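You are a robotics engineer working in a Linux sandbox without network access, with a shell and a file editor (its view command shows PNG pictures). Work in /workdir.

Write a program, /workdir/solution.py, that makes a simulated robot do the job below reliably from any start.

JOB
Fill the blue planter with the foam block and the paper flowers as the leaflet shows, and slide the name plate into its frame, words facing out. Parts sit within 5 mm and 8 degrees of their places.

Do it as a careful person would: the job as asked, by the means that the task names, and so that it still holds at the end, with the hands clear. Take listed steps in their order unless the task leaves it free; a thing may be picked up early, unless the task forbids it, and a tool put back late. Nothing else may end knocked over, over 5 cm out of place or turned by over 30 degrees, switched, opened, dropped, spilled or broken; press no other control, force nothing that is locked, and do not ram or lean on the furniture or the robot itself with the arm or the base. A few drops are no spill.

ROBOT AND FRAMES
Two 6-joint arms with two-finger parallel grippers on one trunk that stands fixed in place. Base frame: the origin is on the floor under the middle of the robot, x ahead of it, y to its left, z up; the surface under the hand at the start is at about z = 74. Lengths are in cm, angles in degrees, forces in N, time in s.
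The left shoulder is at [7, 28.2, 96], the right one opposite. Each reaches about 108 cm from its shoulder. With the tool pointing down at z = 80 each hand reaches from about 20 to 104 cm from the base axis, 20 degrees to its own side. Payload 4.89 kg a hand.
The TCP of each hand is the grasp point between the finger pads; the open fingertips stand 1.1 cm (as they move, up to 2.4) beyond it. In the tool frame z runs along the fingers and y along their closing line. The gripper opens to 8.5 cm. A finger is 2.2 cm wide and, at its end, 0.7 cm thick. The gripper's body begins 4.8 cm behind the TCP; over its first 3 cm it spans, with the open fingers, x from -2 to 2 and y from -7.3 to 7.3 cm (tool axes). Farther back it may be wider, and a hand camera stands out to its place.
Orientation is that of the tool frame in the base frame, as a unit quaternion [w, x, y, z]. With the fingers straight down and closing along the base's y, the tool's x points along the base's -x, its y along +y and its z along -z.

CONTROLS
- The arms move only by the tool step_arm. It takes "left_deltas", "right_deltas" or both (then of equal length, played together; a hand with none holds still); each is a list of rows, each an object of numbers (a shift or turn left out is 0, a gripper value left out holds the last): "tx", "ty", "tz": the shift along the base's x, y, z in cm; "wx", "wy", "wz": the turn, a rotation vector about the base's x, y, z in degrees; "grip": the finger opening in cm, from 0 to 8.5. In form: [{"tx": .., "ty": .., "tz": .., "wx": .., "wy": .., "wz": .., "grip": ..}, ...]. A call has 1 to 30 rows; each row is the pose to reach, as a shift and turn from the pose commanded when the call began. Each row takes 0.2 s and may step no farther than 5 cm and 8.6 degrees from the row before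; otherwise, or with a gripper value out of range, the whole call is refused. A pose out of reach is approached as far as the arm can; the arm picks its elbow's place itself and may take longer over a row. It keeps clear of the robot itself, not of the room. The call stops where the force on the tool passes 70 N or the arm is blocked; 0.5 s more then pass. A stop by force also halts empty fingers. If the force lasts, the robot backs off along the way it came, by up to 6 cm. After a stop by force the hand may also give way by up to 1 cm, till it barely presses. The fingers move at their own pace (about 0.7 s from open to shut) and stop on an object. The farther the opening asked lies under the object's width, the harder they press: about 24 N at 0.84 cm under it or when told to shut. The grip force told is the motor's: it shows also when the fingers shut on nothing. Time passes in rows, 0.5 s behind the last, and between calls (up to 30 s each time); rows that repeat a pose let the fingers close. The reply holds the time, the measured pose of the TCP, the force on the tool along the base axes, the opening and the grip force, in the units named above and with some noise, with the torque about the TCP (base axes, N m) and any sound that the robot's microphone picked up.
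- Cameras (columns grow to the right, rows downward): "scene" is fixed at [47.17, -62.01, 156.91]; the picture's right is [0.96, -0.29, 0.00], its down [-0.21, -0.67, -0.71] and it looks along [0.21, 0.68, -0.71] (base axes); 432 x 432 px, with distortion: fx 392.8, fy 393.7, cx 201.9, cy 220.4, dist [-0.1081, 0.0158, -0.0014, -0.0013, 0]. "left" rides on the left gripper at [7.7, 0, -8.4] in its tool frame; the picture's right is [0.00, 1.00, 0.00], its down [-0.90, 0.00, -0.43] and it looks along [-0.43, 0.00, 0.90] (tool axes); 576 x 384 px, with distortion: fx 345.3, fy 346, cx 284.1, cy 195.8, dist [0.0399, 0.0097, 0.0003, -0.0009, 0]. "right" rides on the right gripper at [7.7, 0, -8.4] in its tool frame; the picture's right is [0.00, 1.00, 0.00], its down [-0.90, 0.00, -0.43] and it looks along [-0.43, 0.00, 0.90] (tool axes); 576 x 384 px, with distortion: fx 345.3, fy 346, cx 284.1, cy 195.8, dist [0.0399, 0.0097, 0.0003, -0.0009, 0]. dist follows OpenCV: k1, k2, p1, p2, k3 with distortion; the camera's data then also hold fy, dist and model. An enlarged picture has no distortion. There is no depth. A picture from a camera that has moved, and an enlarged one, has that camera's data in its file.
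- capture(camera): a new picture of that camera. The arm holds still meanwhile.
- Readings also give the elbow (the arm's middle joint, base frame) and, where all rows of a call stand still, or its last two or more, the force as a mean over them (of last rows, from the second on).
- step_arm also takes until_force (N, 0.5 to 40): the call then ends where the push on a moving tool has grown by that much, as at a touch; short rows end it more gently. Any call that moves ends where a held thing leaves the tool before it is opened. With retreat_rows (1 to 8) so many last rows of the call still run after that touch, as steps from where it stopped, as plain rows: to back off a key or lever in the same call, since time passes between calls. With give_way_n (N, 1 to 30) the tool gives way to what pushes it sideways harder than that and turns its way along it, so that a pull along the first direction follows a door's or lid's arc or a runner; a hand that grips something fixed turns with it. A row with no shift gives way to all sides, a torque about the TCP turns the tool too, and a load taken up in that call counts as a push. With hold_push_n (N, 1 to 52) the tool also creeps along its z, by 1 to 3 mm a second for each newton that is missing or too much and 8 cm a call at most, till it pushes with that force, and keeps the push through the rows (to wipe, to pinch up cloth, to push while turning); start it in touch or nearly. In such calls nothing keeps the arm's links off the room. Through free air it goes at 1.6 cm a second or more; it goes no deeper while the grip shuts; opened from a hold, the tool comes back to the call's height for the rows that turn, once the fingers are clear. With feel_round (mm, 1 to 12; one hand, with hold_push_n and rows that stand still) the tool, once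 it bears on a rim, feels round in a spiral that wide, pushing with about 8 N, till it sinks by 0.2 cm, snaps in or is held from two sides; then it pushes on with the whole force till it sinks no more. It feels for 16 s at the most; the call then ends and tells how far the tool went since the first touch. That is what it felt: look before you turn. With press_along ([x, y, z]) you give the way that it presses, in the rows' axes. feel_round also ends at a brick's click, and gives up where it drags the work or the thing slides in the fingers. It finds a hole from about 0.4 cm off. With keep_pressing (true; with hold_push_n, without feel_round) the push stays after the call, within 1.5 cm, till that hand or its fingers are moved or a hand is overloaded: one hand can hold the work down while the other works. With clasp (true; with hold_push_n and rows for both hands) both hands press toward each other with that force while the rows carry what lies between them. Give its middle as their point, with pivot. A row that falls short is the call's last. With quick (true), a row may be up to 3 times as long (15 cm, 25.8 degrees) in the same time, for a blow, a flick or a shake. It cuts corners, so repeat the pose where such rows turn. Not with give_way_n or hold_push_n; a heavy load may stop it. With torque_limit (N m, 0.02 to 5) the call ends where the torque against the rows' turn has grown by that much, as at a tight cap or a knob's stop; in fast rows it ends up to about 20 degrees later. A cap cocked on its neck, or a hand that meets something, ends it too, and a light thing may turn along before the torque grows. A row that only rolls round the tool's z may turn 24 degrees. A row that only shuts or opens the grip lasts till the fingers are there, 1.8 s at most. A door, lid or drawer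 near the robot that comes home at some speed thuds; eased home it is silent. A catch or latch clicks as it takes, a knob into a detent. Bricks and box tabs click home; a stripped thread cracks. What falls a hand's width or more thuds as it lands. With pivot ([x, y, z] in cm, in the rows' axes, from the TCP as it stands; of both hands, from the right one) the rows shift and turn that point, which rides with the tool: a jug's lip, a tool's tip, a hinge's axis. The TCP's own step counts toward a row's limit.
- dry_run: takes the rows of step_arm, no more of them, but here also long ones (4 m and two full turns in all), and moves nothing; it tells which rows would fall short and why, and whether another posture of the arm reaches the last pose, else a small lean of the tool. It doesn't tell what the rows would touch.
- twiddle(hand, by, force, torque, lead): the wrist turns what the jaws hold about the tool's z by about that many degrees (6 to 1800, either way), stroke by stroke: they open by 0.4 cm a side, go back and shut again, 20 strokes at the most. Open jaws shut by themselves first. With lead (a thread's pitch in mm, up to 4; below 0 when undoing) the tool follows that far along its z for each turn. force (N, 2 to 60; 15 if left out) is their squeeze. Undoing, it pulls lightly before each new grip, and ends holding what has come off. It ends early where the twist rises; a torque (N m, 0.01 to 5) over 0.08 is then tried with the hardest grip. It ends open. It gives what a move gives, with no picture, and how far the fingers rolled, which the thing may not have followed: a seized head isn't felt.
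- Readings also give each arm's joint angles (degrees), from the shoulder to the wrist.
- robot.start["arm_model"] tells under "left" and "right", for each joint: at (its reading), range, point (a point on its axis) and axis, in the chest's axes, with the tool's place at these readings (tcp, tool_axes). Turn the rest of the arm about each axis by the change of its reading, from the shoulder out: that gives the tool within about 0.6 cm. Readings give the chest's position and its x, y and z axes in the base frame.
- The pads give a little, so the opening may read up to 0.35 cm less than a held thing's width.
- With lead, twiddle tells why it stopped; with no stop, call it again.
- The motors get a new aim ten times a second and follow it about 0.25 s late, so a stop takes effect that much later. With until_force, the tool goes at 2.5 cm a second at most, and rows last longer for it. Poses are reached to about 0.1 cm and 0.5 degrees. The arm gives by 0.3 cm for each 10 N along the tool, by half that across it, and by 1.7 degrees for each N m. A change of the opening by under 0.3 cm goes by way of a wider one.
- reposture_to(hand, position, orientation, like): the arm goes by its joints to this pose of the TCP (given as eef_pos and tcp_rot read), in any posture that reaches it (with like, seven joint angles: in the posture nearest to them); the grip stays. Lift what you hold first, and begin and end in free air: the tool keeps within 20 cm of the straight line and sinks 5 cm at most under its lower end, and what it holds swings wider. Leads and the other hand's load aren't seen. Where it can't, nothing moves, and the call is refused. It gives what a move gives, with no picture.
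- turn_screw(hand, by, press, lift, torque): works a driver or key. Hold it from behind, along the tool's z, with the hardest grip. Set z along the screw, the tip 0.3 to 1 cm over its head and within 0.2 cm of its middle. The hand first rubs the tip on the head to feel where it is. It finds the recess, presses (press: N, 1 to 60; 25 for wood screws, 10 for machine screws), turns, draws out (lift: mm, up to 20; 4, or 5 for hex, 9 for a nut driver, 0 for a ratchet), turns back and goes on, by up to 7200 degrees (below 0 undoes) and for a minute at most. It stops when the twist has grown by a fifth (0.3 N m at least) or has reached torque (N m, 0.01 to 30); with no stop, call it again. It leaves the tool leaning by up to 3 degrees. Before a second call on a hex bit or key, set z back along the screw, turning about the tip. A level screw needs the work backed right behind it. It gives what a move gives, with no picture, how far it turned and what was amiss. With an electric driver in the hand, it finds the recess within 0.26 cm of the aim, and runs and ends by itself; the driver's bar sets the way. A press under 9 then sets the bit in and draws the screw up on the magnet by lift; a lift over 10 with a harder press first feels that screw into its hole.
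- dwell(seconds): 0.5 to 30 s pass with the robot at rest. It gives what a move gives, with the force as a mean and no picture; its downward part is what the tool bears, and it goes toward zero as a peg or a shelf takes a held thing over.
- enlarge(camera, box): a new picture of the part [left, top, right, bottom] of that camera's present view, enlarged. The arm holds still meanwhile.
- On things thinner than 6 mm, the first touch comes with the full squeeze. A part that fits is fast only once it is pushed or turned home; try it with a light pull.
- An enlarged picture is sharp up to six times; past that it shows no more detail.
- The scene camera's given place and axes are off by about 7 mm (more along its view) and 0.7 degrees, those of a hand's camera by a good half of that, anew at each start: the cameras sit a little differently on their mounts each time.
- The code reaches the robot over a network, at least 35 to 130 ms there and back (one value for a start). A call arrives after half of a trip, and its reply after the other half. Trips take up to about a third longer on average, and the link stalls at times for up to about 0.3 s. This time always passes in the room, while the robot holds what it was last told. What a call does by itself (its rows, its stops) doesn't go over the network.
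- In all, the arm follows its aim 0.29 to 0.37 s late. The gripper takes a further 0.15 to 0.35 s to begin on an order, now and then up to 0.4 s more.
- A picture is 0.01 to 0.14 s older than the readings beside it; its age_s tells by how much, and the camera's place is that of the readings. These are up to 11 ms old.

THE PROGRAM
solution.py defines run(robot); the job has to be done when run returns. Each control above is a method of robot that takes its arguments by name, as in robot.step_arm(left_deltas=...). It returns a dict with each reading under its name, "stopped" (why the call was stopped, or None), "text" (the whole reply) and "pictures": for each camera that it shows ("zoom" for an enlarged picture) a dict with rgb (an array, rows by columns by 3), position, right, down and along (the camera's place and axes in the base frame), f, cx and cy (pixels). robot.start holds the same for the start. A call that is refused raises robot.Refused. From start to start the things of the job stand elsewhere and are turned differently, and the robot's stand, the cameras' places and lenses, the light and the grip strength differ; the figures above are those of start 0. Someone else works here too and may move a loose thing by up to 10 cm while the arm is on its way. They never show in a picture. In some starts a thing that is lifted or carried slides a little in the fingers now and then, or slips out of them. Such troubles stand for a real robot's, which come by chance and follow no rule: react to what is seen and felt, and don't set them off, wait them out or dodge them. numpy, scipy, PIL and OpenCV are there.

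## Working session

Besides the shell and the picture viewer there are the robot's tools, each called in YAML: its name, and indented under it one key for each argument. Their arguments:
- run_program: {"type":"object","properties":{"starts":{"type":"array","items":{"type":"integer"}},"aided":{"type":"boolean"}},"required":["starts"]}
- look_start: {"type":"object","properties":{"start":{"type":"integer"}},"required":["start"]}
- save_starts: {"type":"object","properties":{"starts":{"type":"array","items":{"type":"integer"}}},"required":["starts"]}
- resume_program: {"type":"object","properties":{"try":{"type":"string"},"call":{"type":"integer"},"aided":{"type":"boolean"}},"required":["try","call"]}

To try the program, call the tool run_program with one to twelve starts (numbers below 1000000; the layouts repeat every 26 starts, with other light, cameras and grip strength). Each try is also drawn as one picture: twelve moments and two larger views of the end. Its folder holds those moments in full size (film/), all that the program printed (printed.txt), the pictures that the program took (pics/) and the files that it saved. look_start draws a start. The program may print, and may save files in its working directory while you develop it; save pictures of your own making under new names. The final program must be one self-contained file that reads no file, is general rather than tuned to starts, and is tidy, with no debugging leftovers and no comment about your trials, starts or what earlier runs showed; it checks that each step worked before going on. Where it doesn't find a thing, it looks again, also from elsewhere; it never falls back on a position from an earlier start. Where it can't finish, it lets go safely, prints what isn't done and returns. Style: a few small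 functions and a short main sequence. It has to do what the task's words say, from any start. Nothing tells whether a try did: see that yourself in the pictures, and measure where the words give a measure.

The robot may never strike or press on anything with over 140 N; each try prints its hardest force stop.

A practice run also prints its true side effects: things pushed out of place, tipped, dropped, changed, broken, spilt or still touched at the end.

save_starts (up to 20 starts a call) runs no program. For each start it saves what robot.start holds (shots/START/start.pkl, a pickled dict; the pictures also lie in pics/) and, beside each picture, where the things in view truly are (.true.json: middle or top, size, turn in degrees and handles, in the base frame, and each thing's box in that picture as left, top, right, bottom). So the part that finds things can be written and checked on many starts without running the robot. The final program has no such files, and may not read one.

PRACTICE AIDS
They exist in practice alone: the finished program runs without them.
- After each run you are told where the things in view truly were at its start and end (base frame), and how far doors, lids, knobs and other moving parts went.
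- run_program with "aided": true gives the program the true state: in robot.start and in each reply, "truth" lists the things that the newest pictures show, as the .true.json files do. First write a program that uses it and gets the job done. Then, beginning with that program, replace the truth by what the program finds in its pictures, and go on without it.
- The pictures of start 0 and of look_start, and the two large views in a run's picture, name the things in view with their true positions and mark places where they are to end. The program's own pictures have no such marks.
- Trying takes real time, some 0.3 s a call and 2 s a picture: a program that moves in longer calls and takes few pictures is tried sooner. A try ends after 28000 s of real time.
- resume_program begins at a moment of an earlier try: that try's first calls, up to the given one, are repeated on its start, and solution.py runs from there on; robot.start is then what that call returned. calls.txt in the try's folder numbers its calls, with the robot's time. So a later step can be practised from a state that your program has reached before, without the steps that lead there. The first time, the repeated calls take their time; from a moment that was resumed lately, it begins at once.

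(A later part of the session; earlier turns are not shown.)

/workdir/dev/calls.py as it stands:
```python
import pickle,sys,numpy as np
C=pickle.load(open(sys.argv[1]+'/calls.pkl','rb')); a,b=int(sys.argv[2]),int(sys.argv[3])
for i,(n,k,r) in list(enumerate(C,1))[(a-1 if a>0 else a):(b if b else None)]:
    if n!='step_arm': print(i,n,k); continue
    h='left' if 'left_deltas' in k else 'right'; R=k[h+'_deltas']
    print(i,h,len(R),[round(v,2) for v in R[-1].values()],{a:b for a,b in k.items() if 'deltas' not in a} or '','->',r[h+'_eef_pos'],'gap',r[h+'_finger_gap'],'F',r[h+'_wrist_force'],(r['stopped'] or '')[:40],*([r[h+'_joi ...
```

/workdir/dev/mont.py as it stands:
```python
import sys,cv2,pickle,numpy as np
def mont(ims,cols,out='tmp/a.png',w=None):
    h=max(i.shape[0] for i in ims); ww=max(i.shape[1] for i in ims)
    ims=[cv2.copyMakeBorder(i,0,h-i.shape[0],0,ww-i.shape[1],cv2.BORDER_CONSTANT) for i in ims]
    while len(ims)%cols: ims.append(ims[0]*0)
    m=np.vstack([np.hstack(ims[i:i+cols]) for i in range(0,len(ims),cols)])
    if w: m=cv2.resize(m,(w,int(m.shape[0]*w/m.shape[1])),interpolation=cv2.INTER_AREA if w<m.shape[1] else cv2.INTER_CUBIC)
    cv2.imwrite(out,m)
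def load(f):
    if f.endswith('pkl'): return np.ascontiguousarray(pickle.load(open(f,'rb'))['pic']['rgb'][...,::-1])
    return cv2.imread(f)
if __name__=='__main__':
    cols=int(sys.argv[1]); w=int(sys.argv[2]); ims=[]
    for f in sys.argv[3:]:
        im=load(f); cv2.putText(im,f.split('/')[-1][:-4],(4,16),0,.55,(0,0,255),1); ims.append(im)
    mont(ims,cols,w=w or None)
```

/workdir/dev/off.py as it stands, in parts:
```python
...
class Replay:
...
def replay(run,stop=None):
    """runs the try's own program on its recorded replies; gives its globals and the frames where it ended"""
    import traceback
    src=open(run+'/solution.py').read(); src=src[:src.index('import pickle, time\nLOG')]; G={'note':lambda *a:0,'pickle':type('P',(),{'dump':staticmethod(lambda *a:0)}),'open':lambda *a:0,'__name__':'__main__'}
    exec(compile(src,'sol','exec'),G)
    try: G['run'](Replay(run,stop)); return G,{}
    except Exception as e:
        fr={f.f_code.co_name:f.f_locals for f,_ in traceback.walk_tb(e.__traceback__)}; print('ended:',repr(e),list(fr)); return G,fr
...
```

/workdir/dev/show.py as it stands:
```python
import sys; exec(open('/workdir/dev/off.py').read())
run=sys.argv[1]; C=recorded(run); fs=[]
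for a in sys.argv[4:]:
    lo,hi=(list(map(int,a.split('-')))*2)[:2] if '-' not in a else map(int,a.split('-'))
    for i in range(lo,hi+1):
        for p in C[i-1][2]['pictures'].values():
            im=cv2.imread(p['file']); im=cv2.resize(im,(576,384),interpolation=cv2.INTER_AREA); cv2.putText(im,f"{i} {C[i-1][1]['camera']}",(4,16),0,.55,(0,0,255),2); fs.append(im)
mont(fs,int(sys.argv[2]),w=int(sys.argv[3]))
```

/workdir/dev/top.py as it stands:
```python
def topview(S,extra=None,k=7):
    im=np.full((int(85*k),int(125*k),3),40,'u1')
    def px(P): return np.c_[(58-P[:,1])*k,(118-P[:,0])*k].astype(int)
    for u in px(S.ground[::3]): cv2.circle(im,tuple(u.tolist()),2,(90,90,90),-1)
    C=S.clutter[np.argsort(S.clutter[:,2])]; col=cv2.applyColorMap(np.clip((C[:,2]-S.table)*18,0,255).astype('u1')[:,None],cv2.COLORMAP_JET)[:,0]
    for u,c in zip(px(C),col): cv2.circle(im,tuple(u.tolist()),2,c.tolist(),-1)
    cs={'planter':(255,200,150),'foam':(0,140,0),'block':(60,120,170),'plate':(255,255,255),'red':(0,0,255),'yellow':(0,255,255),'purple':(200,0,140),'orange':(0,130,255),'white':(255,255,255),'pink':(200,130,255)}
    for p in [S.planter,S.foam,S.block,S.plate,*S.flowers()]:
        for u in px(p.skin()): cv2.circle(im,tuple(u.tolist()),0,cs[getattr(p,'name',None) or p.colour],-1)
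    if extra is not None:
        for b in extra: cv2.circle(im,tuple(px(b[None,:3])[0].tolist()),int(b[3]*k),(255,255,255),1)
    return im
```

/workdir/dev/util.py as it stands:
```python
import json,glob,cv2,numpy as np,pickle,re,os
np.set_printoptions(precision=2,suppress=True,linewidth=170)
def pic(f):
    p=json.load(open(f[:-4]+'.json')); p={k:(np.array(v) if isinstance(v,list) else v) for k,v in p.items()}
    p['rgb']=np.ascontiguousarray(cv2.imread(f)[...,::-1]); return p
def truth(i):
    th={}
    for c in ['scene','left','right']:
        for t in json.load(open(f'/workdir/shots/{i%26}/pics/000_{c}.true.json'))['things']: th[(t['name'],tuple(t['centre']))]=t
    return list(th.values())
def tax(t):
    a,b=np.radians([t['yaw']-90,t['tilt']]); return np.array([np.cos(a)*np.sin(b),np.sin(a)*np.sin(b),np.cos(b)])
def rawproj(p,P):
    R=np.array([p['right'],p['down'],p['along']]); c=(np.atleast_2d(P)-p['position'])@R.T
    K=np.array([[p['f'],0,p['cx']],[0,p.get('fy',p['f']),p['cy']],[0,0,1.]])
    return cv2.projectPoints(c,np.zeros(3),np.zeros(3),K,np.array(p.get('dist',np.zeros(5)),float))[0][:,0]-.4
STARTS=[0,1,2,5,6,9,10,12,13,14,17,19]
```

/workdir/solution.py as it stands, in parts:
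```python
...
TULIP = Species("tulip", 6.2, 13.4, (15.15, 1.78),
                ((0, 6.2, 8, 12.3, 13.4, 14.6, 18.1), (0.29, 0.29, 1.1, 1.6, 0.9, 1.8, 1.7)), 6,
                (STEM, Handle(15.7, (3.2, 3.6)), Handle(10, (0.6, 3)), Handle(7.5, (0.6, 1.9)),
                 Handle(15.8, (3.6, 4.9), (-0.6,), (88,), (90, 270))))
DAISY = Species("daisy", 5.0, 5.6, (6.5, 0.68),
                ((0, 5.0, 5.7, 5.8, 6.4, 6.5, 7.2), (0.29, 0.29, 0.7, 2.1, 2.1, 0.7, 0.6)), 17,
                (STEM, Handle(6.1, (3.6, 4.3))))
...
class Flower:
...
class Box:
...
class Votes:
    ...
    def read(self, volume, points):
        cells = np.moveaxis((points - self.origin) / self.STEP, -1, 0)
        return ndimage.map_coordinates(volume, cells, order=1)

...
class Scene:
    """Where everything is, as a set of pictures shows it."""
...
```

run_program:
  starts: [105,108,112,113,115,119,120,122,116,127]

```text
start 105: the program ran to its end; ended at 1569 s after 526 calls; force stops 0; side effects: none; picture: runs/017_start105/film.png
truly, at the start (base frame, cm): blue planter middle [60.7, -8.7, 76.3], turned -77.0 degrees; dry foam block middle [45.6, -6.7, 76.6], turned 107.0 degrees; red crepe tulip middle [74.4, 15.0, 75.2], turned -172.0 degrees; yellow crepe tulip middle [68.6, 21.6, 75.2], turned -157.0 degrees; purple crepe tulip middle [49.9, 7.9, 75.2], turned -7.0 degrees; orange crepe tulip middle [47.8, 14.3, 75.2], turned -41.0 degrees; white crepe daisy middle [75.3, -0.8, 75.2], turned -19.0 degrees; pink crepe daisy middle [72.5, -14.7, 75.2], turned -123.0 degrees; white crepe daisy middle [75.1, -38.6, 75.2], turned -175.0 degrees; name plate middle [47.7, -31.6, 76.9], turned -111.0 degrees; black shafted roller middle [65.8, -50.5, 80.8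], turned -90.0 degrees; silver shafted roller middle [65.8, -57.5, 80.4], turned -90.0 degrees; roller block middle [65.8, -54.0, 75.3], turned -90.0 degrees; stem block middle [60.8, 17.0, 76.2], turned -90.0 degrees; stem block middle [66.8, -32.0, 75.7], turned -102.0 degrees; brass bush middle [54.8, -51.0, 74.9], turned -90.0 degrees
truly, at the end (base frame, cm): blue planter middle [61.1, -9.3, 76.3], turned -77.0 degrees; dry foam block middle [61.5, -9.3, 77.4], turned -77.0 degrees; red crepe tulip middle [61.0, -0.9, 85.8], turned 89.0 degrees; yellow crepe tulip middle [61.9, -6.4, 85.8], turned -77.0 degrees; purple crepe tulip middle [63.4, -11.6, 85.8], turned 79.0 degrees; orange crepe tulip middle [64.8, -16.7, 85.8], turned 108.0 degrees; white crepe daisy middle [59.0, -4.4, 80.3], turned 101.0 degrees; pink crepe daisy middle [60.3, -9.6, 80.3], turned 102.0 degrees; white crepe daisy middle [61.5, -14.9, 80.3], turned 79.0 degrees; name plate middle [57.9, -10.0, 77.6], turned -77.0 degrees; brass bush middle [54.8, -51.0, 74.9], turned -90.0 degrees; brass bush middle [54.8, -57.0, 74.9], turned -90.0 degrees; slotted block middle [47.7, -31.6, 74.9], turned -111.0 degrees; black shafted roller middle [65.8, -50.5, 80.8], turned -90.0 degrees; silver shafted roller middle [65.8, -57.5, 80.4], turned -90.0 degrees; black thumb nut middle [51.8, -67.0, 74.8], turned -90.0 degrees
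Looking again, because the yellow tulip is not seen where it was.
Looking again, because the left arm was held up: None.
Looking again, because the left arm was held up: None.
The planter is filled.

start 108: the program ran to its end; ended at 1066 s after 360 calls; force stops 0; side effects: none; picture: runs/017_start108/film.png
truly, at the start (base frame, cm): blue planter middle [78.0, 1.6, 76.3], turned -89.0 degrees; dry foam block middle [68.0, 2.2, 76.6], turned -98.0 degrees; red crepe tulip middle [72.1, 15.8, 75.4], turned -56.0 degrees; yellow crepe tulip middle [77.6, 36.3, 75.2], turned 94.0 degrees; purple crepe tulip middle [89.8, 23.2, 75.2], turned -57.0 degrees; orange crepe tulip middle [89.7, 30.5, 75.2], turned 131.0 degrees; white crepe daisy middle [82.4, -32.5, 75.2], turned -127.0 degrees; pink crepe daisy middle [72.2, -32.1, 75.2], turned 7.0 degrees; white crepe daisy middle [87.5, -5.3, 75.2], turned 8.0 degrees; name plate middle [58.9, -17.8, 76.9], turned -91.0 degrees; slotted block middle [58.9, -17.8, 74.9], turned -91.0 degrees; stem block middle [75.8, 27.0, 76.2], turned -90.0 degrees
truly, at the end (base frame, cm): blue planter middle [78.3, 1.3, 76.3], turned -89.0 degrees; dry foam block middle [78.6, 1.3, 77.4], turned -89.0 degrees; red crepe tulip middle [79.8, 9.6, 85.8], turned -19.0 degrees; yellow crepe tulip middle [79.7, 4.2, 85.8], turned 105.0 degrees; purple crepe tulip middle [79.9, -1.2, 85.8], turned 96.0 degrees; orange crepe tulip middle [79.9, -6.6, 85.8], turned 96.0 degrees; white crepe daisy middle [77.2, 6.7, 80.3], turned 91.0 degrees; pink crepe daisy middle [77.3, 1.3, 80.3], turned 89.0 degrees; white crepe daisy middle [77.3, -4.1, 80.3], turned 89.0 degrees; name plate middle [75.0,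 1.2, 77.6], turned -90.0 degrees; black thumb nut middle [66.8, -57.0, 74.8], turned -90.0 degrees; brass bush middle [69.8, -47.0, 74.9], turned -90.0 degrees; brass bush middle [69.8, -41.0, 74.9], turned -90.0 degrees
The planter is filled.

start 112: the program ran to its end; ended at 1293 s after 435 calls; force stops 0; side effects: none; picture: runs/017_start112/film.png
truly, at the start (base frame, cm): blue planter middle [77.6, -11.5, 76.3], turned -94.0 degrees; dry foam block middle [66.7, -14.0, 76.6], turned -97.0 degrees; red crepe tulip middle [87.8, 0.6, 75.2], turned -169.0 degrees; yellow crepe tulip middle [58.7, 0.1, 75.2], turned 177.0 degrees; purple crepe tulip middle [85.2, 18.3, 75.2], turned -88.0 degrees; orange crepe tulip middle [73.1, 2.6, 75.2], turned -92.0 degrees; white crepe daisy middle [87.2, -19.5, 75.2], turned -10.0 degrees; pink crepe daisy middle [96.7, -41.5, 75.2], turned -6.0 degrees; white crepe daisy middle [66.2, -44.2, 75.2], turned 70.0 degrees; name plate middle [67.1, -32.9, 76.9], turned -88.0 degrees; slotted block middle [67.1, -32.9, 74.9], turned -88.0 degrees; stem block middle [79.8, -35.0, 75.7], turned -90.0 degrees; brass bush middle [69.8, -56.0, 74.9], turned -90.0 degrees; black shafted roller middle [80.8, -55.5, 80.8], turned -90.0 degrees; brass bush middle [69.8, -62.0, 74.9], turned -90.0 degrees; silver shafted roller middle [80.8, -62.5, 80.4], turned -90.0 degrees
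truly, at the end (base frame, cm): blue planter middle [77.9, -12.0, 76.3], turned -93.0 degrees; dry foam block middle [78.2, -12.1, 77.4], turned -93.0 degrees; red crepe tulip middle [79.7, -4.1, 85.8], turned 87.0 degrees; yellow crepe tulip middle [79.6, -9.5, 85.8], turned 94.0 degrees; purple crepe tulip middle [79.4, -14.7, 85.8], turned -51.0 degrees; orange crepe tulip middle [79.1, -20.5, 85.8], turned 26.0 degrees; white crepe daisy middle [76.6, -17.4, 80.3], turned 84.0 degrees; pink crepe daisy middle [76.9, -12.0, 80.3], turned 44.0 degrees; white crepe daisy middle [77.2, -6.6, 80.3], turned 91.0 degrees; name plate middle [74.6, -11.9, 77.6], turned -93.0 degrees
Looking again, because the left arm was held up: None.
The planter is filled.

start 113: the program ran to its end; ended at 1305 s after 469 calls; force stops 0; side effects: none; picture: runs/017_start113/film.png
truly, at the start (base frame, cm): blue planter middle [70.5, -9.3, 76.3], turned 83.0 degrees; dry foam block middle [49.4, -15.8, 76.6], turned -92.0 degrees; red crepe tulip middle [52.3, 15.6, 75.2], turned -21.0 degrees; yellow crepe tulip middle [70.7, 21.8, 75.2], turned -79.0 degrees; purple crepe tulip middle [75.0, 5.8, 75.2], turned -164.0 degrees; orange crepe tulip middle [77.8, 13.5, 75.2], turned -159.0 degrees; white crepe daisy middle [57.1, -10.2, 75.2], turned 115.0 degrees; pink crepe daisy middle [59.7, -49.2, 75.2], turned -150.0 degrees; white crepe daisy middle [47.8, -35.4, 75.2], turned 152.0 degrees; name plate middle [58.9, -31.8, 76.9], turned -89.0 degrees; slotted block middle [58.9, -31.8, 74.9], turned -89.0 degrees; stem block middle [69.8, -35.0, 75.7], turned -90.0 degrees; stem block middle [65.8, 12.0, 76.2], turned -90.0 degrees; black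 shafted roller middle [70.8, -55.5, 80.8], turned -90.0 degrees; brass bush middle [59.8, -56.0, 74.9], turned -90.0 degrees
truly, at the end (base frame, cm): blue planter middle [70.4, -8.5, 76.3], turned -96.0 degrees; dry foam block middle [70.7, -8.5, 77.4], turned -97.0 degrees; red crepe tulip middle [72.8, -0.4, 85.8], turned 99.0 degrees; yellow crepe tulip middle [72.4, -5.7, 85.8], turned 96.0 degrees; purple crepe tulip middle [71.6, -11.5, 85.8], turned -110.0 degrees; orange crepe tulip middle [70.9, -16.8, 85.8], turned -91.0 degrees; white crepe daisy middle [68.8, -13.7, 80.3], turned 83.0 degrees; pink crepe daisy middle [69.4, -8.3, 80.3], turned 82.0 degrees; white crepe daisy middle [70.0, -2.9, 80.3], turned 94.0 degrees; name plate middle [67.2, -8.2, 77.6], turned -96.0 degrees; brass bush middle [59.8, -56.0, 74.9], turned -90.0 degrees; brass bush middle [59.8, -62.0, 74.9], turned -90.0 degrees; slotted block middle [59.0, -31.8, 74.9], turned -89.0 degrees; black shafted roller middle [70.8, -55.5, 80.8], turned -90.0 degrees; black thumb nut middle [56.8, -72.0, 74.8], turned -90.0 degrees; silver shafted roller middle [70.8, -62.5, 80.4], turned -90.0 degrees
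The planter is filled.

start 115: the program ran to its end; ended at 1250 s after 418 calls; force stops 0; side effects: none; picture: runs/017_start115/film.png
truly, at the start (base frame, cm): blue planter middle [67.0, -15.3, 76.3], turned -87.0 degrees; dry foam block middle [56.1, -15.7, 76.6], turned -79.0 degrees; red crepe tulip middle [79.4, 0.3, 75.2], turned 33.0 degrees; yellow crepe tulip middle [52.7, 5.4, 75.2], turned -135.0 degrees; purple crepe tulip middle [80.9, 8.0, 75.4], turned 31.0 degrees; orange crepe tulip middle [78.3, -17.8, 75.2], turned -147.0 degrees; white crepe daisy middle [75.8, -23.2, 75.2], turned 108.0 degrees; pink crepe daisy middle [79.1, -41.6, 75.2], turned 135.0 degrees; white crepe daisy middle [72.1, -45.8, 75.2], turned -46.0 degrees; name plate middle [56.3, -38.0, 76.9], turned -59.0 degrees; stem block middle [65.8, 12.0, 76.2], turned -90.0 degrees; slotted block middle [56.3, -38.0, 74.9], turned -59.0 degrees; stem block middle [70.6, -35.9, 75.7], turned -91.0 degrees; black shafted roller middle [70.8, -55.5, 80.8], turned -90.0 degrees; brass bush middle [59.8, -56.0, 74.9], turned -90.0 degrees; silver shafted roller middle [70.8, -62.5, 80.4], turned -90.0 degrees
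truly, at the end (base frame, cm): blue planter middle [67.5, -15.7, 76.3], turned -86.0 degrees; dry foam block middle [67.9, -15.7, 77.4], turned -86.0 degrees; red crepe tulip middle [68.7, -7.5, 85.8], turned 89.0 degrees; yellow crepe tulip middle [69.1, -12.9, 85.8], turned 99.0 degrees; white crepe daisy middle [66.3, -10.4, 80.3], turned 90.0 degrees; pink crepe daisy middle [66.6, -15.8, 80.3], turned 100.0 degrees; white crepe daisy middle [67.0, -21.2, 80.3], turned 73.0 degrees; name plate middle [64.2, -15.9, 77.6], turned -86.0 degrees; slotted block middle [56.3, -38.0, 74.9], turned -60.0 degrees; brass bush middle [59.8, -56.0, 74.9], turned -90.0 degrees; brass bush middle [59.8, -62.0, 74.9], turned -90.0 degrees; black shafted roller middle [70.8, -55.5, 80.8], turned -90.0 degrees; black thumb nut middle [56.8, -72.0, 74.8], turned -90.0 degrees; silver shafted roller middle [70.8, -62.5, 80.4], turned -90.0 degrees
Looking again, because the fingers did not get the foam.
The planter is filled.

start 119: the program ran to its end; ended at 1169 s after 402 calls; force stops 0; side effects: none; picture: runs/017_start119/film.png
truly, at the start (base frame, cm): blue planter middle [62.5, -4.5, 76.3], turned -95.0 degrees; dry foam block middle [51.7, -7.5, 76.6], turned 97.0 degrees; red crepe tulip middle [45.3, 24.0, 75.1], turned -47.0 degrees; yellow crepe tulip middle [59.7, 26.1, 75.2], turned 106.0 degrees; purple crepe tulip middle [74.4, -8.8, 75.2], turned 16.0 degrees; orange crepe tulip middle [44.1, 14.0, 75.1], turned 136.0 degrees; white crepe daisy middle [74.3, 5.3, 75.2], turned -123.0 degrees; pink crepe daisy middle [77.4, -39.7, 75.2], turned -15.0 degrees; white crepe daisy middle [76.3, -25.5, 75.2], turned -6.0 degrees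; name plate middle [46.5, -31.2, 76.9], turned -107.0 degrees; black shafted roller middle [65.8, -50.5, 80.8], turned -90.0 degrees; stem block middle [60.8, 17.0, 76.2], turned -90.0 degrees; stem block middle [64.8, -30.0, 75.7], turned -90.0 degrees; silver shafted roller middle [65.8, -57.5, 80.4], turned -90.0 degrees; roller block middle [65.8, -54.0, 75.3], turned -90.0 degrees; brass bush middle [54.8, -51.0, 74.9], turned -90.0 degrees
truly, at the end (base frame, cm): blue planter middle [62.8, -5.0, 76.3], turned -94.0 degrees; dry foam block middle [63.2, -5.0, 77.4], turned -95.0 degrees; red crepe tulip middle [65.1, 2.7, 85.8], turned 117.0 degrees; yellow crepe tulip middle [64.8, -2.4, 85.8], turned 100.0 degrees; purple crepe tulip middle [64.2, -7.6, 85.8], turned 129.0 degrees; orange crepe tulip middle [63.8, -13.4, 85.8], turned 71.0 degrees; white crepe daisy middle [62.4, 0.5, 80.3], turned 51.0 degrees; pink crepe daisy middle [61.9, -4.9, 80.3], turned 77.0 degrees; white crepe daisy middle [61.5, -10.3, 80.4], turned 91.0 degrees; name plate middle [59.6, -4.7, 77.6], turned -94.0 degrees; brass bush middle [54.8, -51.0, 74.9], turned -90.0 degrees; brass bush middle [54.8, -57.0, 74.9], turned -90.0 degrees; slotted block middle [46.6, -31.2, 74.9], turned -107.0 degrees; black shafted roller middle [65.8, -50.5, 80.8], turned -90.0 degrees; silver shafted roller middle [65.8, -57.5, 80.4], turned -90.0 degrees; black thumb nut middle [51.8, -67.0, 74.8], turned -90.0 degrees
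Looking again, because the foam is not seen to sit in its place.
The planter is filled.

start 120: the program ran to its end; ended at 1097 s after 377 calls; force stops 0; side effects: none; picture: runs/017_start120/film.png
truly, at the start (base frame, cm): blue planter middle [78.0, 6.3, 76.3], turned -92.0 degrees; dry foam block middle [65.1, 2.4, 76.6], turned 69.0 degrees; red crepe tulip middle [63.3, 23.9, 75.2], turned -1.0 degrees; yellow crepe tulip middle [94.8, 10.2, 75.2], turned -24.0 degrees; purple crepe tulip middle [87.9, 1.6, 75.2], turned 161.0 degrees; orange crepe tulip middle [90.2, 26.9, 75.2], turned 159.0 degrees; white crepe daisy middle [90.1, -16.5, 75.2], turned -177.0 degrees; pink crepe daisy middle [63.6, -33.9, 75.2], turned -170.0 degrees; white crepe daisy middle [93.5, -31.9, 75.2], turned -136.0 degrees; name plate middle [65.5, -20.2, 76.9], turned -116.0 degrees; stem block middle [71.1, 26.9, 76.2], turned -83.0 degrees; slotted block middle [65.5, -20.2, 74.9], turned -116.0 degrees; brass bush middle [69.8, -41.0, 74.9], turned -90.0 degrees; stem block middle [79.8, -20.0, 75.7], turned -90.0 degrees; black shafted roller middle [80.8, -40.5, 80.8], turned -90.0 degrees; brass bush middle [69.8, -47.0, 74.9], turned -90.0 degrees
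truly, at the end (base frame, cm): blue planter middle [78.4, 6.0, 76.3], turned -92.0 degrees; dry foam block middle [78.7, 6.1, 77.4], turned -92.0 degrees; red crepe tulip middle [80.4, 14.3, 85.8], turned 73.0 degrees; yellow crepe tulip middle [80.0, 8.6, 85.8], turned 101.0 degrees; purple crepe tulip middle [79.9, 3.1, 85.8], turned 103.0 degrees; orange crepe tulip middle [79.7, -1.8, 85.8], turned 88.0 degrees; white crepe daisy middle [77.2, 0.7, 80.3], turned 93.0 degrees; pink crepe daisy middle [77.4, 6.1, 80.3], turned 84.0 degrees; white crepe daisy middle [77.6, 11.6, 80.3], turned 99.0 degrees; name plate middle [75.1, 6.1, 77.6], turned -92.0 degrees; black thumb nut middle [66.8, -57.0, 74.8], turned -90.0 degrees; brass bush middle [69.8, -47.0, 74.9], turned -90.0 degrees; brass bush middle [69.8, -41.0, 74.9], turned -90.0 degrees
The planter is filled.

start 122: the program ran to its end; ended at 2469 s after 835 calls; force stops 0; side effects: none; picture: runs/017_start122/film.png
truly, at the start (base frame, cm): blue planter middle [75.4, 11.3, 76.3], turned -88.0 degrees; dry foam block middle [63.4, 6.8, 76.6], turned -95.0 degrees; red crepe tulip middle [61.9, 29.0, 75.2], turned 161.0 degrees; yellow crepe tulip middle [86.4, 11.2, 75.2], turned -158.0 degrees; purple crepe tulip middle [88.2, 35.8, 75.2], turned -179.0 degrees; orange crepe tulip middle [88.6, 14.3, 75.2], turned -170.0 degrees; white crepe daisy middle [65.0, -22.8, 75.2], turned 109.0 degrees; pink crepe daisy middle [89.6, -13.1, 75.2], turned -180.0 degrees; white crepe daisy middle [84.5, -0.7, 75.2], turned 72.0 degrees; name plate middle [68.1, -11.2, 76.9], turned -106.0 degrees; stem block middle [75.8, 32.0, 76.2], turned -90.0 degrees; slotted block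 middle [68.1, -11.2, 74.9], turned -106.0 degrees; brass bush middle [69.8, -36.0, 74.9], turned -90.0 degrees; black shafted roller middle [80.8, -35.5, 80.8], turned -90.0 degrees; brass bush middle [69.8, -42.0, 74.9], turned -90.0 degrees; stem block middle [83.0, -19.0, 75.7], turned -81.0 degrees
truly, at the end (base frame, cm): blue planter middle [75.7, 10.5, 76.3], turned -88.0 degrees; dry foam block middle [76.0, 10.6, 77.4], turned -88.0 degrees; red crepe tulip middle [77.0, 19.0, 85.8], turned 101.0 degrees; yellow crepe tulip middle [77.0, 13.2, 85.8], turned 28.0 degrees; purple crepe tulip middle [77.4, 8.1, 85.8], turned 99.0 degrees; orange crepe tulip middle [77.4, 2.4, 85.8], turned -129.0 degrees; white crepe daisy middle [74.5, 16.0, 80.3], turned 116.0 degrees; pink crepe daisy middle [89.6, -13.1, 75.2], turned -180.0 degrees; white crepe daisy middle [74.8, 5.2, 80.3], turned 72.0 degrees; name plate middle [72.4, 10.4, 77.6], turned -88.0 degrees; black thumb nut middle [66.8, -52.0, 74.8], turned -90.0 degrees; black thumb nut middle [66.8, -59.0, 74.8], turned -90.0 degrees; brass bush middle [69.8, -42.0, 74.9], turned -90.0 degrees
Looking again, because a pink daisy is not to be seen.
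Looking again, because a pink daisy is not to be seen.
Looking again, because a pink daisy is not to be seen.
Looking again, because a pink daisy is not to be seen.
Looking again, because a pink daisy is not to be seen.
Looking again, because a pink daisy is not to be seen.
Looking again, because a pink daisy is not to be seen.
Looking again, because a pink daisy is not to be seen.
Looking again, because a pink daisy is not to be seen.
Looking again, because a pink daisy is not to be seen.
Looking again, because a pink daisy is not to be seen.
Looking again, because a pink daisy is not to be seen.
Not done: pink daisy.

start 116: the program crashed; ended at 2705 s after 1000 calls; force stops 0; side effects: none; picture: runs/017_start116/film.png
truly, at the start (base frame, cm): blue planter middle [76.9, -9.3, 76.3], turned -39.0 degrees; dry foam block middle [59.1, -6.7, 76.6], turned -86.0 degrees; red crepe tulip middle [59.7, 14.3, 75.2], turned 9.0 degrees; yellow crepe tulip middle [69.8, 11.3, 80.3], turned 4.0 degrees; purple crepe tulip middle [80.7, 15.4, 75.2], turned -13.0 degrees; orange crepe tulip middle [84.2, 22.9, 75.0], turned 8.0 degrees; white crepe daisy middle [59.2, -38.8, 75.2], turned -70.0 degrees; pink crepe daisy middle [86.4, -29.1, 75.2], turned -96.0 degrees; white crepe daisy middle [80.6, -37.1, 75.2], turned -57.0 degrees; name plate middle [56.8, -24.5, 76.9], turned -73.0 degrees; slotted block middle [56.8, -24.5, 74.9], turned -73.0 degrees; stem block middle [70.8, 17.0, 76.2], turned -90.0 degrees; brass bush middle [64.8, -51.0, 74.9], turned -90.0 degrees; stem block middle [73.0, -28.5, 75.7], turned -96.0 degrees; brass bush middle [64.8, -57.0, 74.9], turned -90.0 degrees; black shafted roller middle [75.8, -50.5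, 80.8], turned -90.0 degrees
truly, at the end (base frame, cm): blue planter middle [77.3, -9.4, 76.3], turned -38.0 degrees; dry foam block middle [77.5, -9.1, 77.4], turned -38.0 degrees; red crepe tulip middle [72.1, -3.1, 85.8], turned 105.0 degrees; yellow crepe tulip middle [76.1, -6.5, 85.8], turned 82.0 degrees; purple crepe tulip middle [86.7, 9.2, 75.2], turned 148.0 degrees; orange crepe tulip middle [59.5, 0.1, 75.2], turned -172.0 degrees; white crepe daisy middle [59.2, -38.8, 75.2], turned -70.0 degrees; pink crepe daisy middle [86.4, -29.1, 75.2], turned -96.0 degrees; white crepe daisy middle [80.6, -37.1, 75.2], turned -57.0 degrees; name plate middle [75.3, -11.9, 77.6], turned -38.0 degrees; slotted block middle [56.8, -24.5, 74.9], turned -73.0 degrees; stem block middle [70.8, 17.0, 76.2], turned -90.0 degrees
Looking again, because the purple tulip slipped out of the fingers.
Looking again, because the orange tulip cannot be reached.
Looking again, because the purple tulip slipped out of the fingers.
Looking again, because the orange tulip cannot be reached.
Looking again, because the orange tulip cannot be reached.
Looking again, because the orange tulip cannot be reached.
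Looking again, because the orange tulip cannot be reached.
Looking again, because the orange tulip cannot be reached.
Traceback (most recent call last):
  File "solution.py", line 1666, in run
    _run(rec)
    ~~~~^^^^^
  File "solution.py", line 1626, in run
    survey(rig, number)
    ~~~~~~^^^^^^^^^^^^^
  File "solution.py", line 1193, in survey
    pictures = [picture for hand in SIDE for picture in overview(rig, hand, offset)]
                                                        ~~~~~~~~^^^^^^^^^^^^^^^^^^^
  File "solution.py", line 1146, in overview
    pictures.append(rig.picture(hand))
                    ~~~~~~~~~~~^^^^^^
  File "solution.py", line 992, in picture
    data = self.robot.capture(camera=hand)["pictures"][hand]
           ~~~~~~~~~~~~~~~~~~^^^^^^^^^^^^^
  File "solution.py", line 1653, in call
    if STATE["n"] >= 1000: raise SystemError("dev budget used up")
                           ^^^^^^^^^^^^^^^^^^^^^^^^^^^^^^^^^^^^^^^
SystemError: dev budget used up

start 127: the program ran to its end; ended at 1046 s after 364 calls; force stops 0; side effects: none; picture: runs/017_start127/film.png
truly, at the start (base frame, cm): blue planter middle [80.6, 1.1, 76.3], turned -122.0 degrees; dry foam block middle [64.6, 3.4, 76.6], turned -88.0 degrees; red crepe tulip middle [75.6, 18.3, 75.2], turned -73.0 degrees; yellow crepe tulip middle [89.1, 24.7, 75.2], turned -176.0 degrees; purple crepe tulip middle [57.8, 0.0, 75.2], turned 177.0 degrees; orange crepe tulip middle [75.8, 17.8, 76.4], turned -107.0 degrees; white crepe daisy middle [100.3, -24.5, 75.2], turned -31.0 degrees; pink crepe daisy middle [69.1, -30.5, 75.2], turned -4.0 degrees; white crepe daisy middle [60.5, -31.4, 75.2], turned 9.0 degrees; name plate middle [61.6, -17.4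, 76.9], turned -92.0 degrees; black shafted roller middle [80.8, -40.5, 80.8], turned -90.0 degrees; brass bush middle [69.8, -41.0, 74.9], turned -90.0 degrees; silver shafted roller middle [80.8, -47.5, 80.4], turned -90.0 degrees; stem block middle [79.8, -20.0, 75.7], turned -90.0 degrees; brass bush middle [69.8, -47.0, 74.9], turned -90.0 degrees; roller block middle [80.8, -44.0, 75.3], turned -90.0 degrees
truly, at the end (base frame, cm): blue planter middle [80.6, 0.6, 76.3], turned -122.0 degrees; dry foam block middle [81.0, 0.3, 77.4], turned -122.0 degrees; red crepe tulip middle [86.2, 6.7, 85.8], turned 57.0 degrees; yellow crepe tulip middle [83.4, 1.7, 85.8], turned 57.0 degrees; purple crepe tulip middle [80.8, -2.5, 85.8], turned 73.0 degrees; orange crepe tulip middle [77.8, -7.3, 85.8], turned -137.0 degrees; white crepe daisy middle [77.0, -3.6, 80.4], turned 57.0 degrees; pink crepe daisy middle [79.9, 1.0, 80.3], turned 66.0 degrees; white crepe daisy middle [82.7, 5.6, 80.3], turned 88.0 degrees; name plate middle [77.8, 2.2, 77.6], turned -122.0 degrees; black thumb nut middle [66.8, -57.0, 74.8], turned -90.0 degrees; brass bush middle [69.8, -47.0, 74.9], turned -90.0 degrees; brass bush middle [69.8, -41.0, 74.9], turned -90.0 degrees
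The planter is filled.
```

```bash
cd /workdir; echo == 116; grep "pick\|TROUBLE\|loose\|robot:" runs/017_start116/log.txt | cut -c1-210 | head -50; for s in 105 112; do echo "== $s"; grep -B3 "TROUBLE" runs/017_start$s/log.txt | cut -c1-330; done
```

```text
== 116
[54] loose red tulip [59.7 14.2 75.1] yellow tulip [69.8 11.3 80.3] purple tulip [80.8 15.4 75.2] orange tulip [84.2 22.9 75.2] pink daisy [ 86.2 -29.1  75.2] white daisy [ 59.1 -38.9  75.2] white daisy [ 80.5 
[59] pick plate right 1.77 tool z [ 0.  0. -1.] grasp [0.   0.   1.08] [ 0.  0. -1.]
[83] pick foam right 1.32 tool z [ 0.  0. -1.] grasp [0.   0.   0.74] [ 0.  0. -1.]
[109] pick red tulip right 1.49 tool z [-0.07  0.31 -0.95] grasp [2.01 0.   5.49] [-0.91  0.   -0.41]
[135] pick yellow tulip right -0.32 tool z [ 0.51  0.76 -0.41] grasp [1.59 0.   5.41] [-0.86  0.   -0.52]
[162] pick orange tulip left -3.47 tool z [-0.01 -0.02 -1.  ] grasp [1.85 0.   4.98] [-1.    0.   -0.09]
[178] pick purple tulip left -7.15 tool z [-0.02 -0.06 -1.  ] grasp [ 2.41  0.   15.88] [-1.    0.   -0.03]
[191] pick purple tulip left -3.07 tool z [ 0.01 -0.17 -0.98] grasp [1.85 0.   4.98] [-1.    0.   -0.09]
[206] pick purple tulip left -3.59 tool z [-0.01  0.02 -1.  ] grasp [1.85 0.   4.98] [-1.    0.   -0.09]
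[219] pick purple tulip left -3.63 tool z [-0.01  0.02 -1.  ] grasp [1.85 0.   4.98] [-1.    0.   -0.09]
[226]   robot: stopped in row 8 (left hand): the held thing left the tool; the commanded pose is now the measured one ['stopped in row 8 (left hand): the held thing left the tool; the commanded pose is now the 
[226] TROUBLE the purple tulip slipped out of the fingers
[266] loose purple tulip [85.5  6.  75.2] orange tulip [59.6  0.  75.1] white daisy [ 59.1 -38.9  75.2] pink daisy [ 86.3 -29.1  75.3] white daisy [ 80.6 -37.2  75.2]
[270] pick purple tulip left -3.15 tool z [-0.01  0.01 -1.  ] grasp [1.85 0.   4.98] [-1.    0.   -0.09]
[285] pick purple tulip left -3.51 tool z [-0.01  0.02 -1.  ] grasp [1.85 0.   4.98] [-1.    0.   -0.09]
[295]   robot: stopped in row 7 (left hand): the force on the tool changed by as much as was asked; the commanded pose now lies on the row's line, as far along as the tool got ["stopped in row 7 (left hand): th
[297] pick purple tulip left -3.51 tool z [-0.01  0.02 -1.  ] grasp [1.85 0.   4.98] [-1.    0.   -0.09]
[309] pick purple tulip left -3.6 tool z [-0.01  0.02 -1.  ] grasp [1.85 0.   4.98] [-1.    0.   -0.09]
[321] pick purple tulip left -3.48 tool z [-0.01  0.02 -1.  ] grasp [1.85 0.   4.98] [-1.    0.   -0.09]
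[333] TROUBLE the orange tulip cannot be reached
[373] loose purple tulip [83.1  8.1 75.2] orange tulip [59.6  0.  75.1] white daisy [ 59.1 -38.9  75.2] pink daisy [ 86.3 -29.1  75.3] white daisy [ 80.5 -37.2  75.2]
[377] pick purple tulip left -3.17 tool z [-0.01  0.02 -1.  ] grasp [1.85 0.   4.98] [-1.    0.   -0.09]
[392] pick purple tulip left -3.48 tool z [-0.01  0.02 -1.  ] grasp [1.85 0.   4.98] [-1.    0.   -0.09]
[404] pick purple tulip left -3.47 tool z [-0.01  0.02 -1.  ] grasp [1.85 0.   4.98] [-1.    0.   -0.09]
[416] pick purple tulip left -3.52 tool z [-0.01  0.02 -1.  ] grasp [1.85 0.   4.98] [-1.    0.   -0.09]
[428] pick purple tulip left -3.49 tool z [-0.01  0.02 -1.  ] grasp [1.85 0.   4.98] [-1.    0.   -0.09]
[438]   robot: stopped in row 5 (left hand): the force on the tool changed by as much as was asked; the commanded pose now lies on the row's line, as far along as the tool got ["stopped in row 5 (left hand): th
[438] TROUBLE the purple tulip slipped out of the fingers
[478] loose purple tulip [81.6  8.3 75.2] orange tulip [59.6  0.  75.1] pink daisy [ 86.3 -29.1  75.2] white daisy [ 59.1 -38.9  75.2] white daisy [ 80.5 -37.2  75.2]
[482] pick purple tulip left -3.14 tool z [-0.01  0.01 -1.  ] grasp [1.85 0.   4.98] [-1.    0.   -0.09]
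[497] pick purple tulip left -3.48 tool z [ 0.    0.02 -1.  ] grasp [1.85 0.   4.98] [-1.    0.   -0.09]
[510] pick purple tulip left -3.61 tool z [ 0.    0.02 -1.  ] grasp [1.85 0.   4.98] [-1.    0.   -0.09]
[522] pick purple tulip left -3.61 tool z [ 0.    0.02 -1.  ] grasp [1.85 0.   4.98] [-1.    0.   -0.09]
[534] pick purple tulip left -3.65 tool z [ 0.    0.02 -1.  ] grasp [1.85 0.   4.98] [-1.    0.   -0.09]
[546] TROUBLE the orange tulip cannot be reached
[586] loose purple tulip [86.7  9.1 75.1] orange tulip [59.6  0.  75.1] white daisy [ 80.5 -37.2  75.2] pink daisy [ 86.3 -29.1  75.2] white daisy [ 59.1 -38.9  75.2]
[590] pick purple tulip left -3.13 tool z [-0.    0.01 -1.  ] grasp [1.85 0.   4.98] [-1.    0.   -0.09]
[605] pick purple tulip left -3.59 tool z [ 0.    0.02 -1.  ] grasp [1.85 0.   4.98] [-1.    0.   -0.09]
[617] pick purple tulip left -3.57 tool z [ 0.    0.02 -1.  ] grasp [1.85 0.   4.98] [-1.    0.   -0.09]
[629] pick purple tulip left -3.57 tool z [ 0.    0.02 -1.  ] grasp [1.85 0.   4.98] [-1.    0.   -0.09]
[641] pick purple tulip left -3.62 tool z [ 0.    0.02 -1.  ] grasp [1.85 0.   4.98] [-1.    0.   -0.09]
[653] TROUBLE the orange tulip cannot be reached
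[693] loose purple tulip [86.6  8.8 75.1] orange tulip [59.6  0.  75.1] pink daisy [ 86.3 -29.1  75.3] white daisy [ 59.1 -38.9  75.2] white daisy [ 80.5 -37.2  75.2]
[697] pick purple tulip left -3.13 tool z [-0.    0.01 -1.  ] grasp [1.85 0.   4.98] [-1.    0.   -0.09]
[712] pick purple tulip left -3.63 tool z [ 0.    0.02 -1.  ] grasp [1.85 0.   4.98] [-1.    0.   -0.09]
[724] pick purple tulip left -3.53 tool z [ 0.    0.02 -1.  ] grasp [1.85 0.   4.98] [-1.    0.   -0.09]
[736] pick purple tulip left -3.54 tool z [ 0.    0.02 -1.  ] grasp [1.85 0.   4.98] [-1.    0.   -0.09]
[748] pick purple tulip left -3.54 tool z [ 0.    0.02 -1.  ] grasp [1.85 0.   4.98] [-1.    0.   -0.09]
[760] TROUBLE the orange tulip cannot be reached
[800] loose purple tulip [86.7  9.  75.1] orange tulip [59.6  0.  75.1] pink daisy [ 86.3 -29.1  75.3] white daisy [ 59.1 -38.9  75.2] white daisy [ 80.6 -37.2  75.2]
== 105
[163] measure red tulip 34 moved [ 0.    0.   -0.08  0.96 -1.88  0.  ] at [60.66 -1.01 76.74]
[163] pick yellow tulip right -2.19 tool z [-0.17 -0.27 -0.95] grasp [1.69 0.   5.35] [-0.91  0.   -0.41]
[167] measure yellow tulip 46 moved [ 0.    0.19 -0.25 10.16  0.    0.  ] at [68.04 -2.84 75.22]
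[167] TROUBLE the yellow tulip is not seen where it was
--
[395] ease True 6 [ 0.01  0.07 -0.02] [-0.4, 0.4, -0.1]
[402] measure pink daisy 36 moved [ 0.   -0.    0.04 -0.49 -0.41  0.  ] at [60.25 -9.65 76.82]
[440]   robot: None ['left hand out of reach, approached as far as the arm can: row 22 (row 22: the arm would meet the other arm; short by 0.6 cm and 3.0 degrees)']
[440] TROUBLE the left arm was held up: None
[479]   robot: None ['left hand out of reach, approached as far as the arm can: row 21 (row 21: the arm would meet the other arm; short by 0.7 cm and 3.0 degrees)']
[479] TROUBLE the left arm was held up: None
== 112
[73] measure orange tulip 55 moved [-0.    0.02 -0.02  0.    0.   -0.  ] at [82.23  3.11 74.23]
[77] gap 3.63 [-0.03  0.01  0.07]
[86]   robot: None ['left hand out of reach, approached as far as the arm can: row 12 (row 12: the arm would meet the other arm; short by 0.7 cm and 0.0 degrees)']
[86] TROUBLE the left arm was held up: None
```

```bash
cd /workdir; grep "loose" runs/017_start122/log.txt | cut -c1-250 | head -4; python dev/show.py runs/017_start122 4 1728 1-37
```

```text
[52] loose red tulip [62.  28.9 75.2] yellow tulip [86.5 11.1 75.2] purple tulip [88.2 35.8 75.2] orange tulip [88.7 14.2 75.2] white daisy [ 65.2 -22.8  75.3] white daisy [84.6 -0.8 75.3]
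[399] loose
[442] loose
[485] loose
```

View /workdir/tmp/a.png

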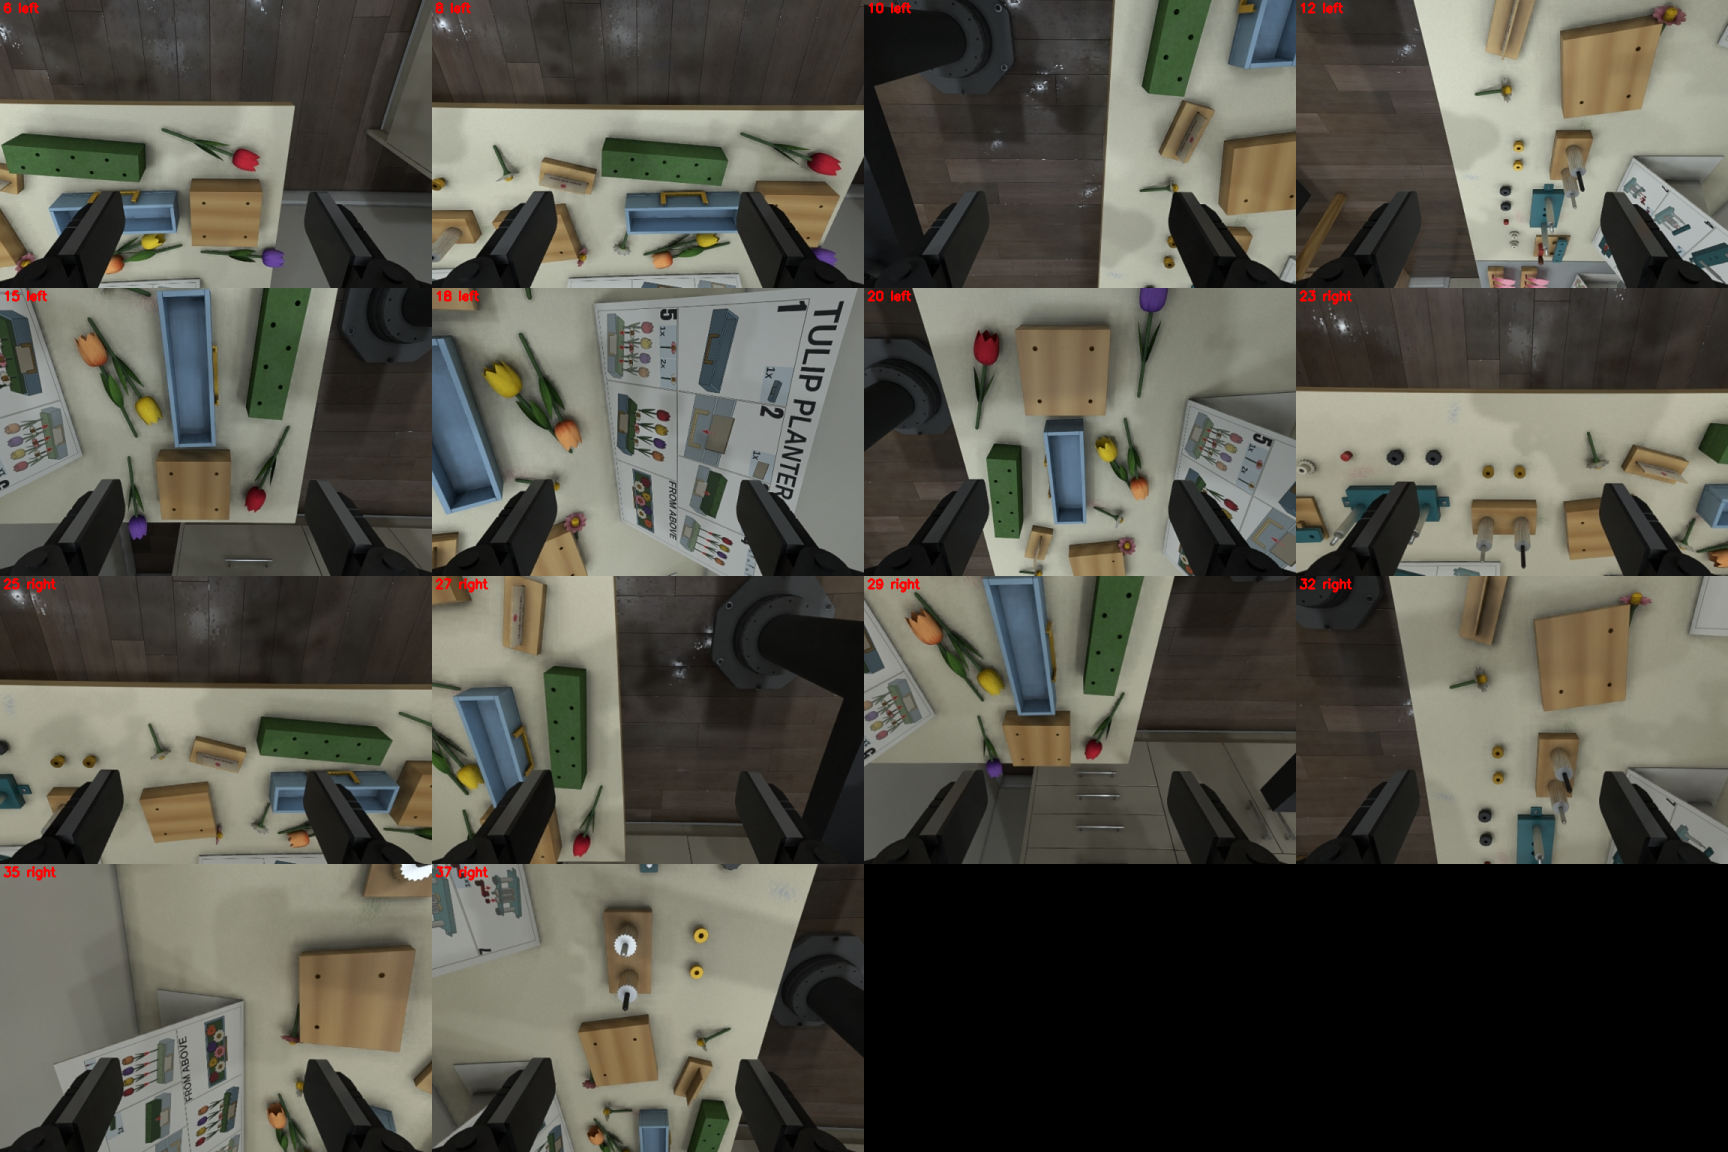

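```bash
cd /workdir; cat >> dev/off.py <<'E'
def state(run,stop):
    """replays a try with its own program up to a call; gives its module's globals and the rig"""
    import types,traceback; src=open(run+'/solution.py').read(); src=src[:src.index('import pickle, time\nLOG')]
    M=types.ModuleType('sol'); sys.modules['sol']=M; G=M.__dict__; G.update(note=lambda *a:0,print=lambda *a:0)
    exec(compile(src,'sol','exec'),G); R=Replay(run,stop)
    try: G['run'](R)
    except End as e:
        fr={f.f_code.co_name:f.f_locals for f,_ in traceback.walk_tb(e.__traceback__)}; return G,fr['run']['rig'],fr
def port(S):
    """a scene of another module as one of this module"""
    T=Scene.__new__(Scene); T.__dict__.update(S.__dict__)
    fl=lambda f:Flower(TULIP if f.species.name=='tulip' else DAISY,f.colour,f.pose)
    for k in ('planter','foam','block','plate'): b=getattr(S,k); setattr(T,k,Box(b.name,b.size,b.pose))
    T.loose=[fl(f) for f in S.loose]; T.planted={i:fl(f) for i,f in S.planted.items()}; return T
E
cat > tmp/b1.py <<'E'
exec(open('/workdir/dev/off.py').read()); exec(open('/workdir/dev/top.py').read())
note=lambda *a:0
for run,n,name in (('runs/017_start116',273,'116b'),('runs/016_start90',179,'90b')):
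    G,rig,fr=state(run,n); S=port(rig.scene); pickle.dump(S,open(f'tmp/scene_{name}.pkl','wb')); cv2.imwrite(f'tmp/t_{name}.png',topview(S))
mont(['tmp/t_116b.png','tmp/t_90b.png'],2,w=1800)
E
python tmp/b1.py; python dev/calls.py runs/017_start105 436 440; python dev/calls.py runs/017_start112 83 86
```

```text
436 right 13 [-12.0, -18.02, 0.02, 5.63, 24.21, 1.21]  -> [78.48, -46.42, 108.02] gap 8.53 F [-0.2, 0.3, -0.4] 
437 capture {'camera': 'right'}
438 left 27 [6.92, -52.1, -3.67, 3.14, -25.16, -52.4]  -> [46.95, -4.09, 104.32] gap 8.47 F [1.4, 0.7, 0.0] 
439 enlarge {'camera': 'left', 'box': [131, 87, 460, 307]}
440 left 25 [2.41, -14.98, -0.02, -6.32, -1.11, 65.04]  -> [49.23, -17.84, 104.27] gap 8.47 F [-0.1, 0.2, -0.2] 
83 right 2 [5.0]  -> [95.25, -30.36, 77.62] gap 4.96 F [-0.2, 0.4, 0.7] 
84 right 15 [-0.02, 0.14, 8.0, 0.0, 0.0, 0.0]  -> [95.22, -30.21, 85.64] gap 4.96 F [0.2, -0.8, 0.2] 
85 left 20 [9.51, -40.58, -9.66, 4.07, -14.05, -57.28]  -> [49.6, 7.43, 98.29] gap 5.06 F [0.8, -0.2, 0.3] 
86 left 20 [8.54, -36.53, -8.68, 4.04, -13.69, -18.72]  -> [54.98, -16.38, 92.67] gap 5.06 F [-0.7, 0.1, 0.8] Traceback (most recent call last):
  File "/workdir/tmp/b1.py", line 5, in <module>
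    mont(['tmp/t_116b.png','tmp/t_90b.png'],2,w=1800)
    ~~~~^^^^^^^^^^^^^^^^^^^^^^^^^^^^^^^^^^^^^^^^^^^^^
  File "/workdir/dev/mont.py", line 3, in mont
    h=max(i.shape[0] for i in ims); ww=max(i.shape[1] for i in ims)
  File "/workdir/dev/mont.py", line 3, in <genexpr>
    h=max(i.shape[0] for i in ims); ww=max(i.shape[1] for i in ims)
          ^^^^^^^
AttributeError: 'str' object has no attribute 'shape'
```

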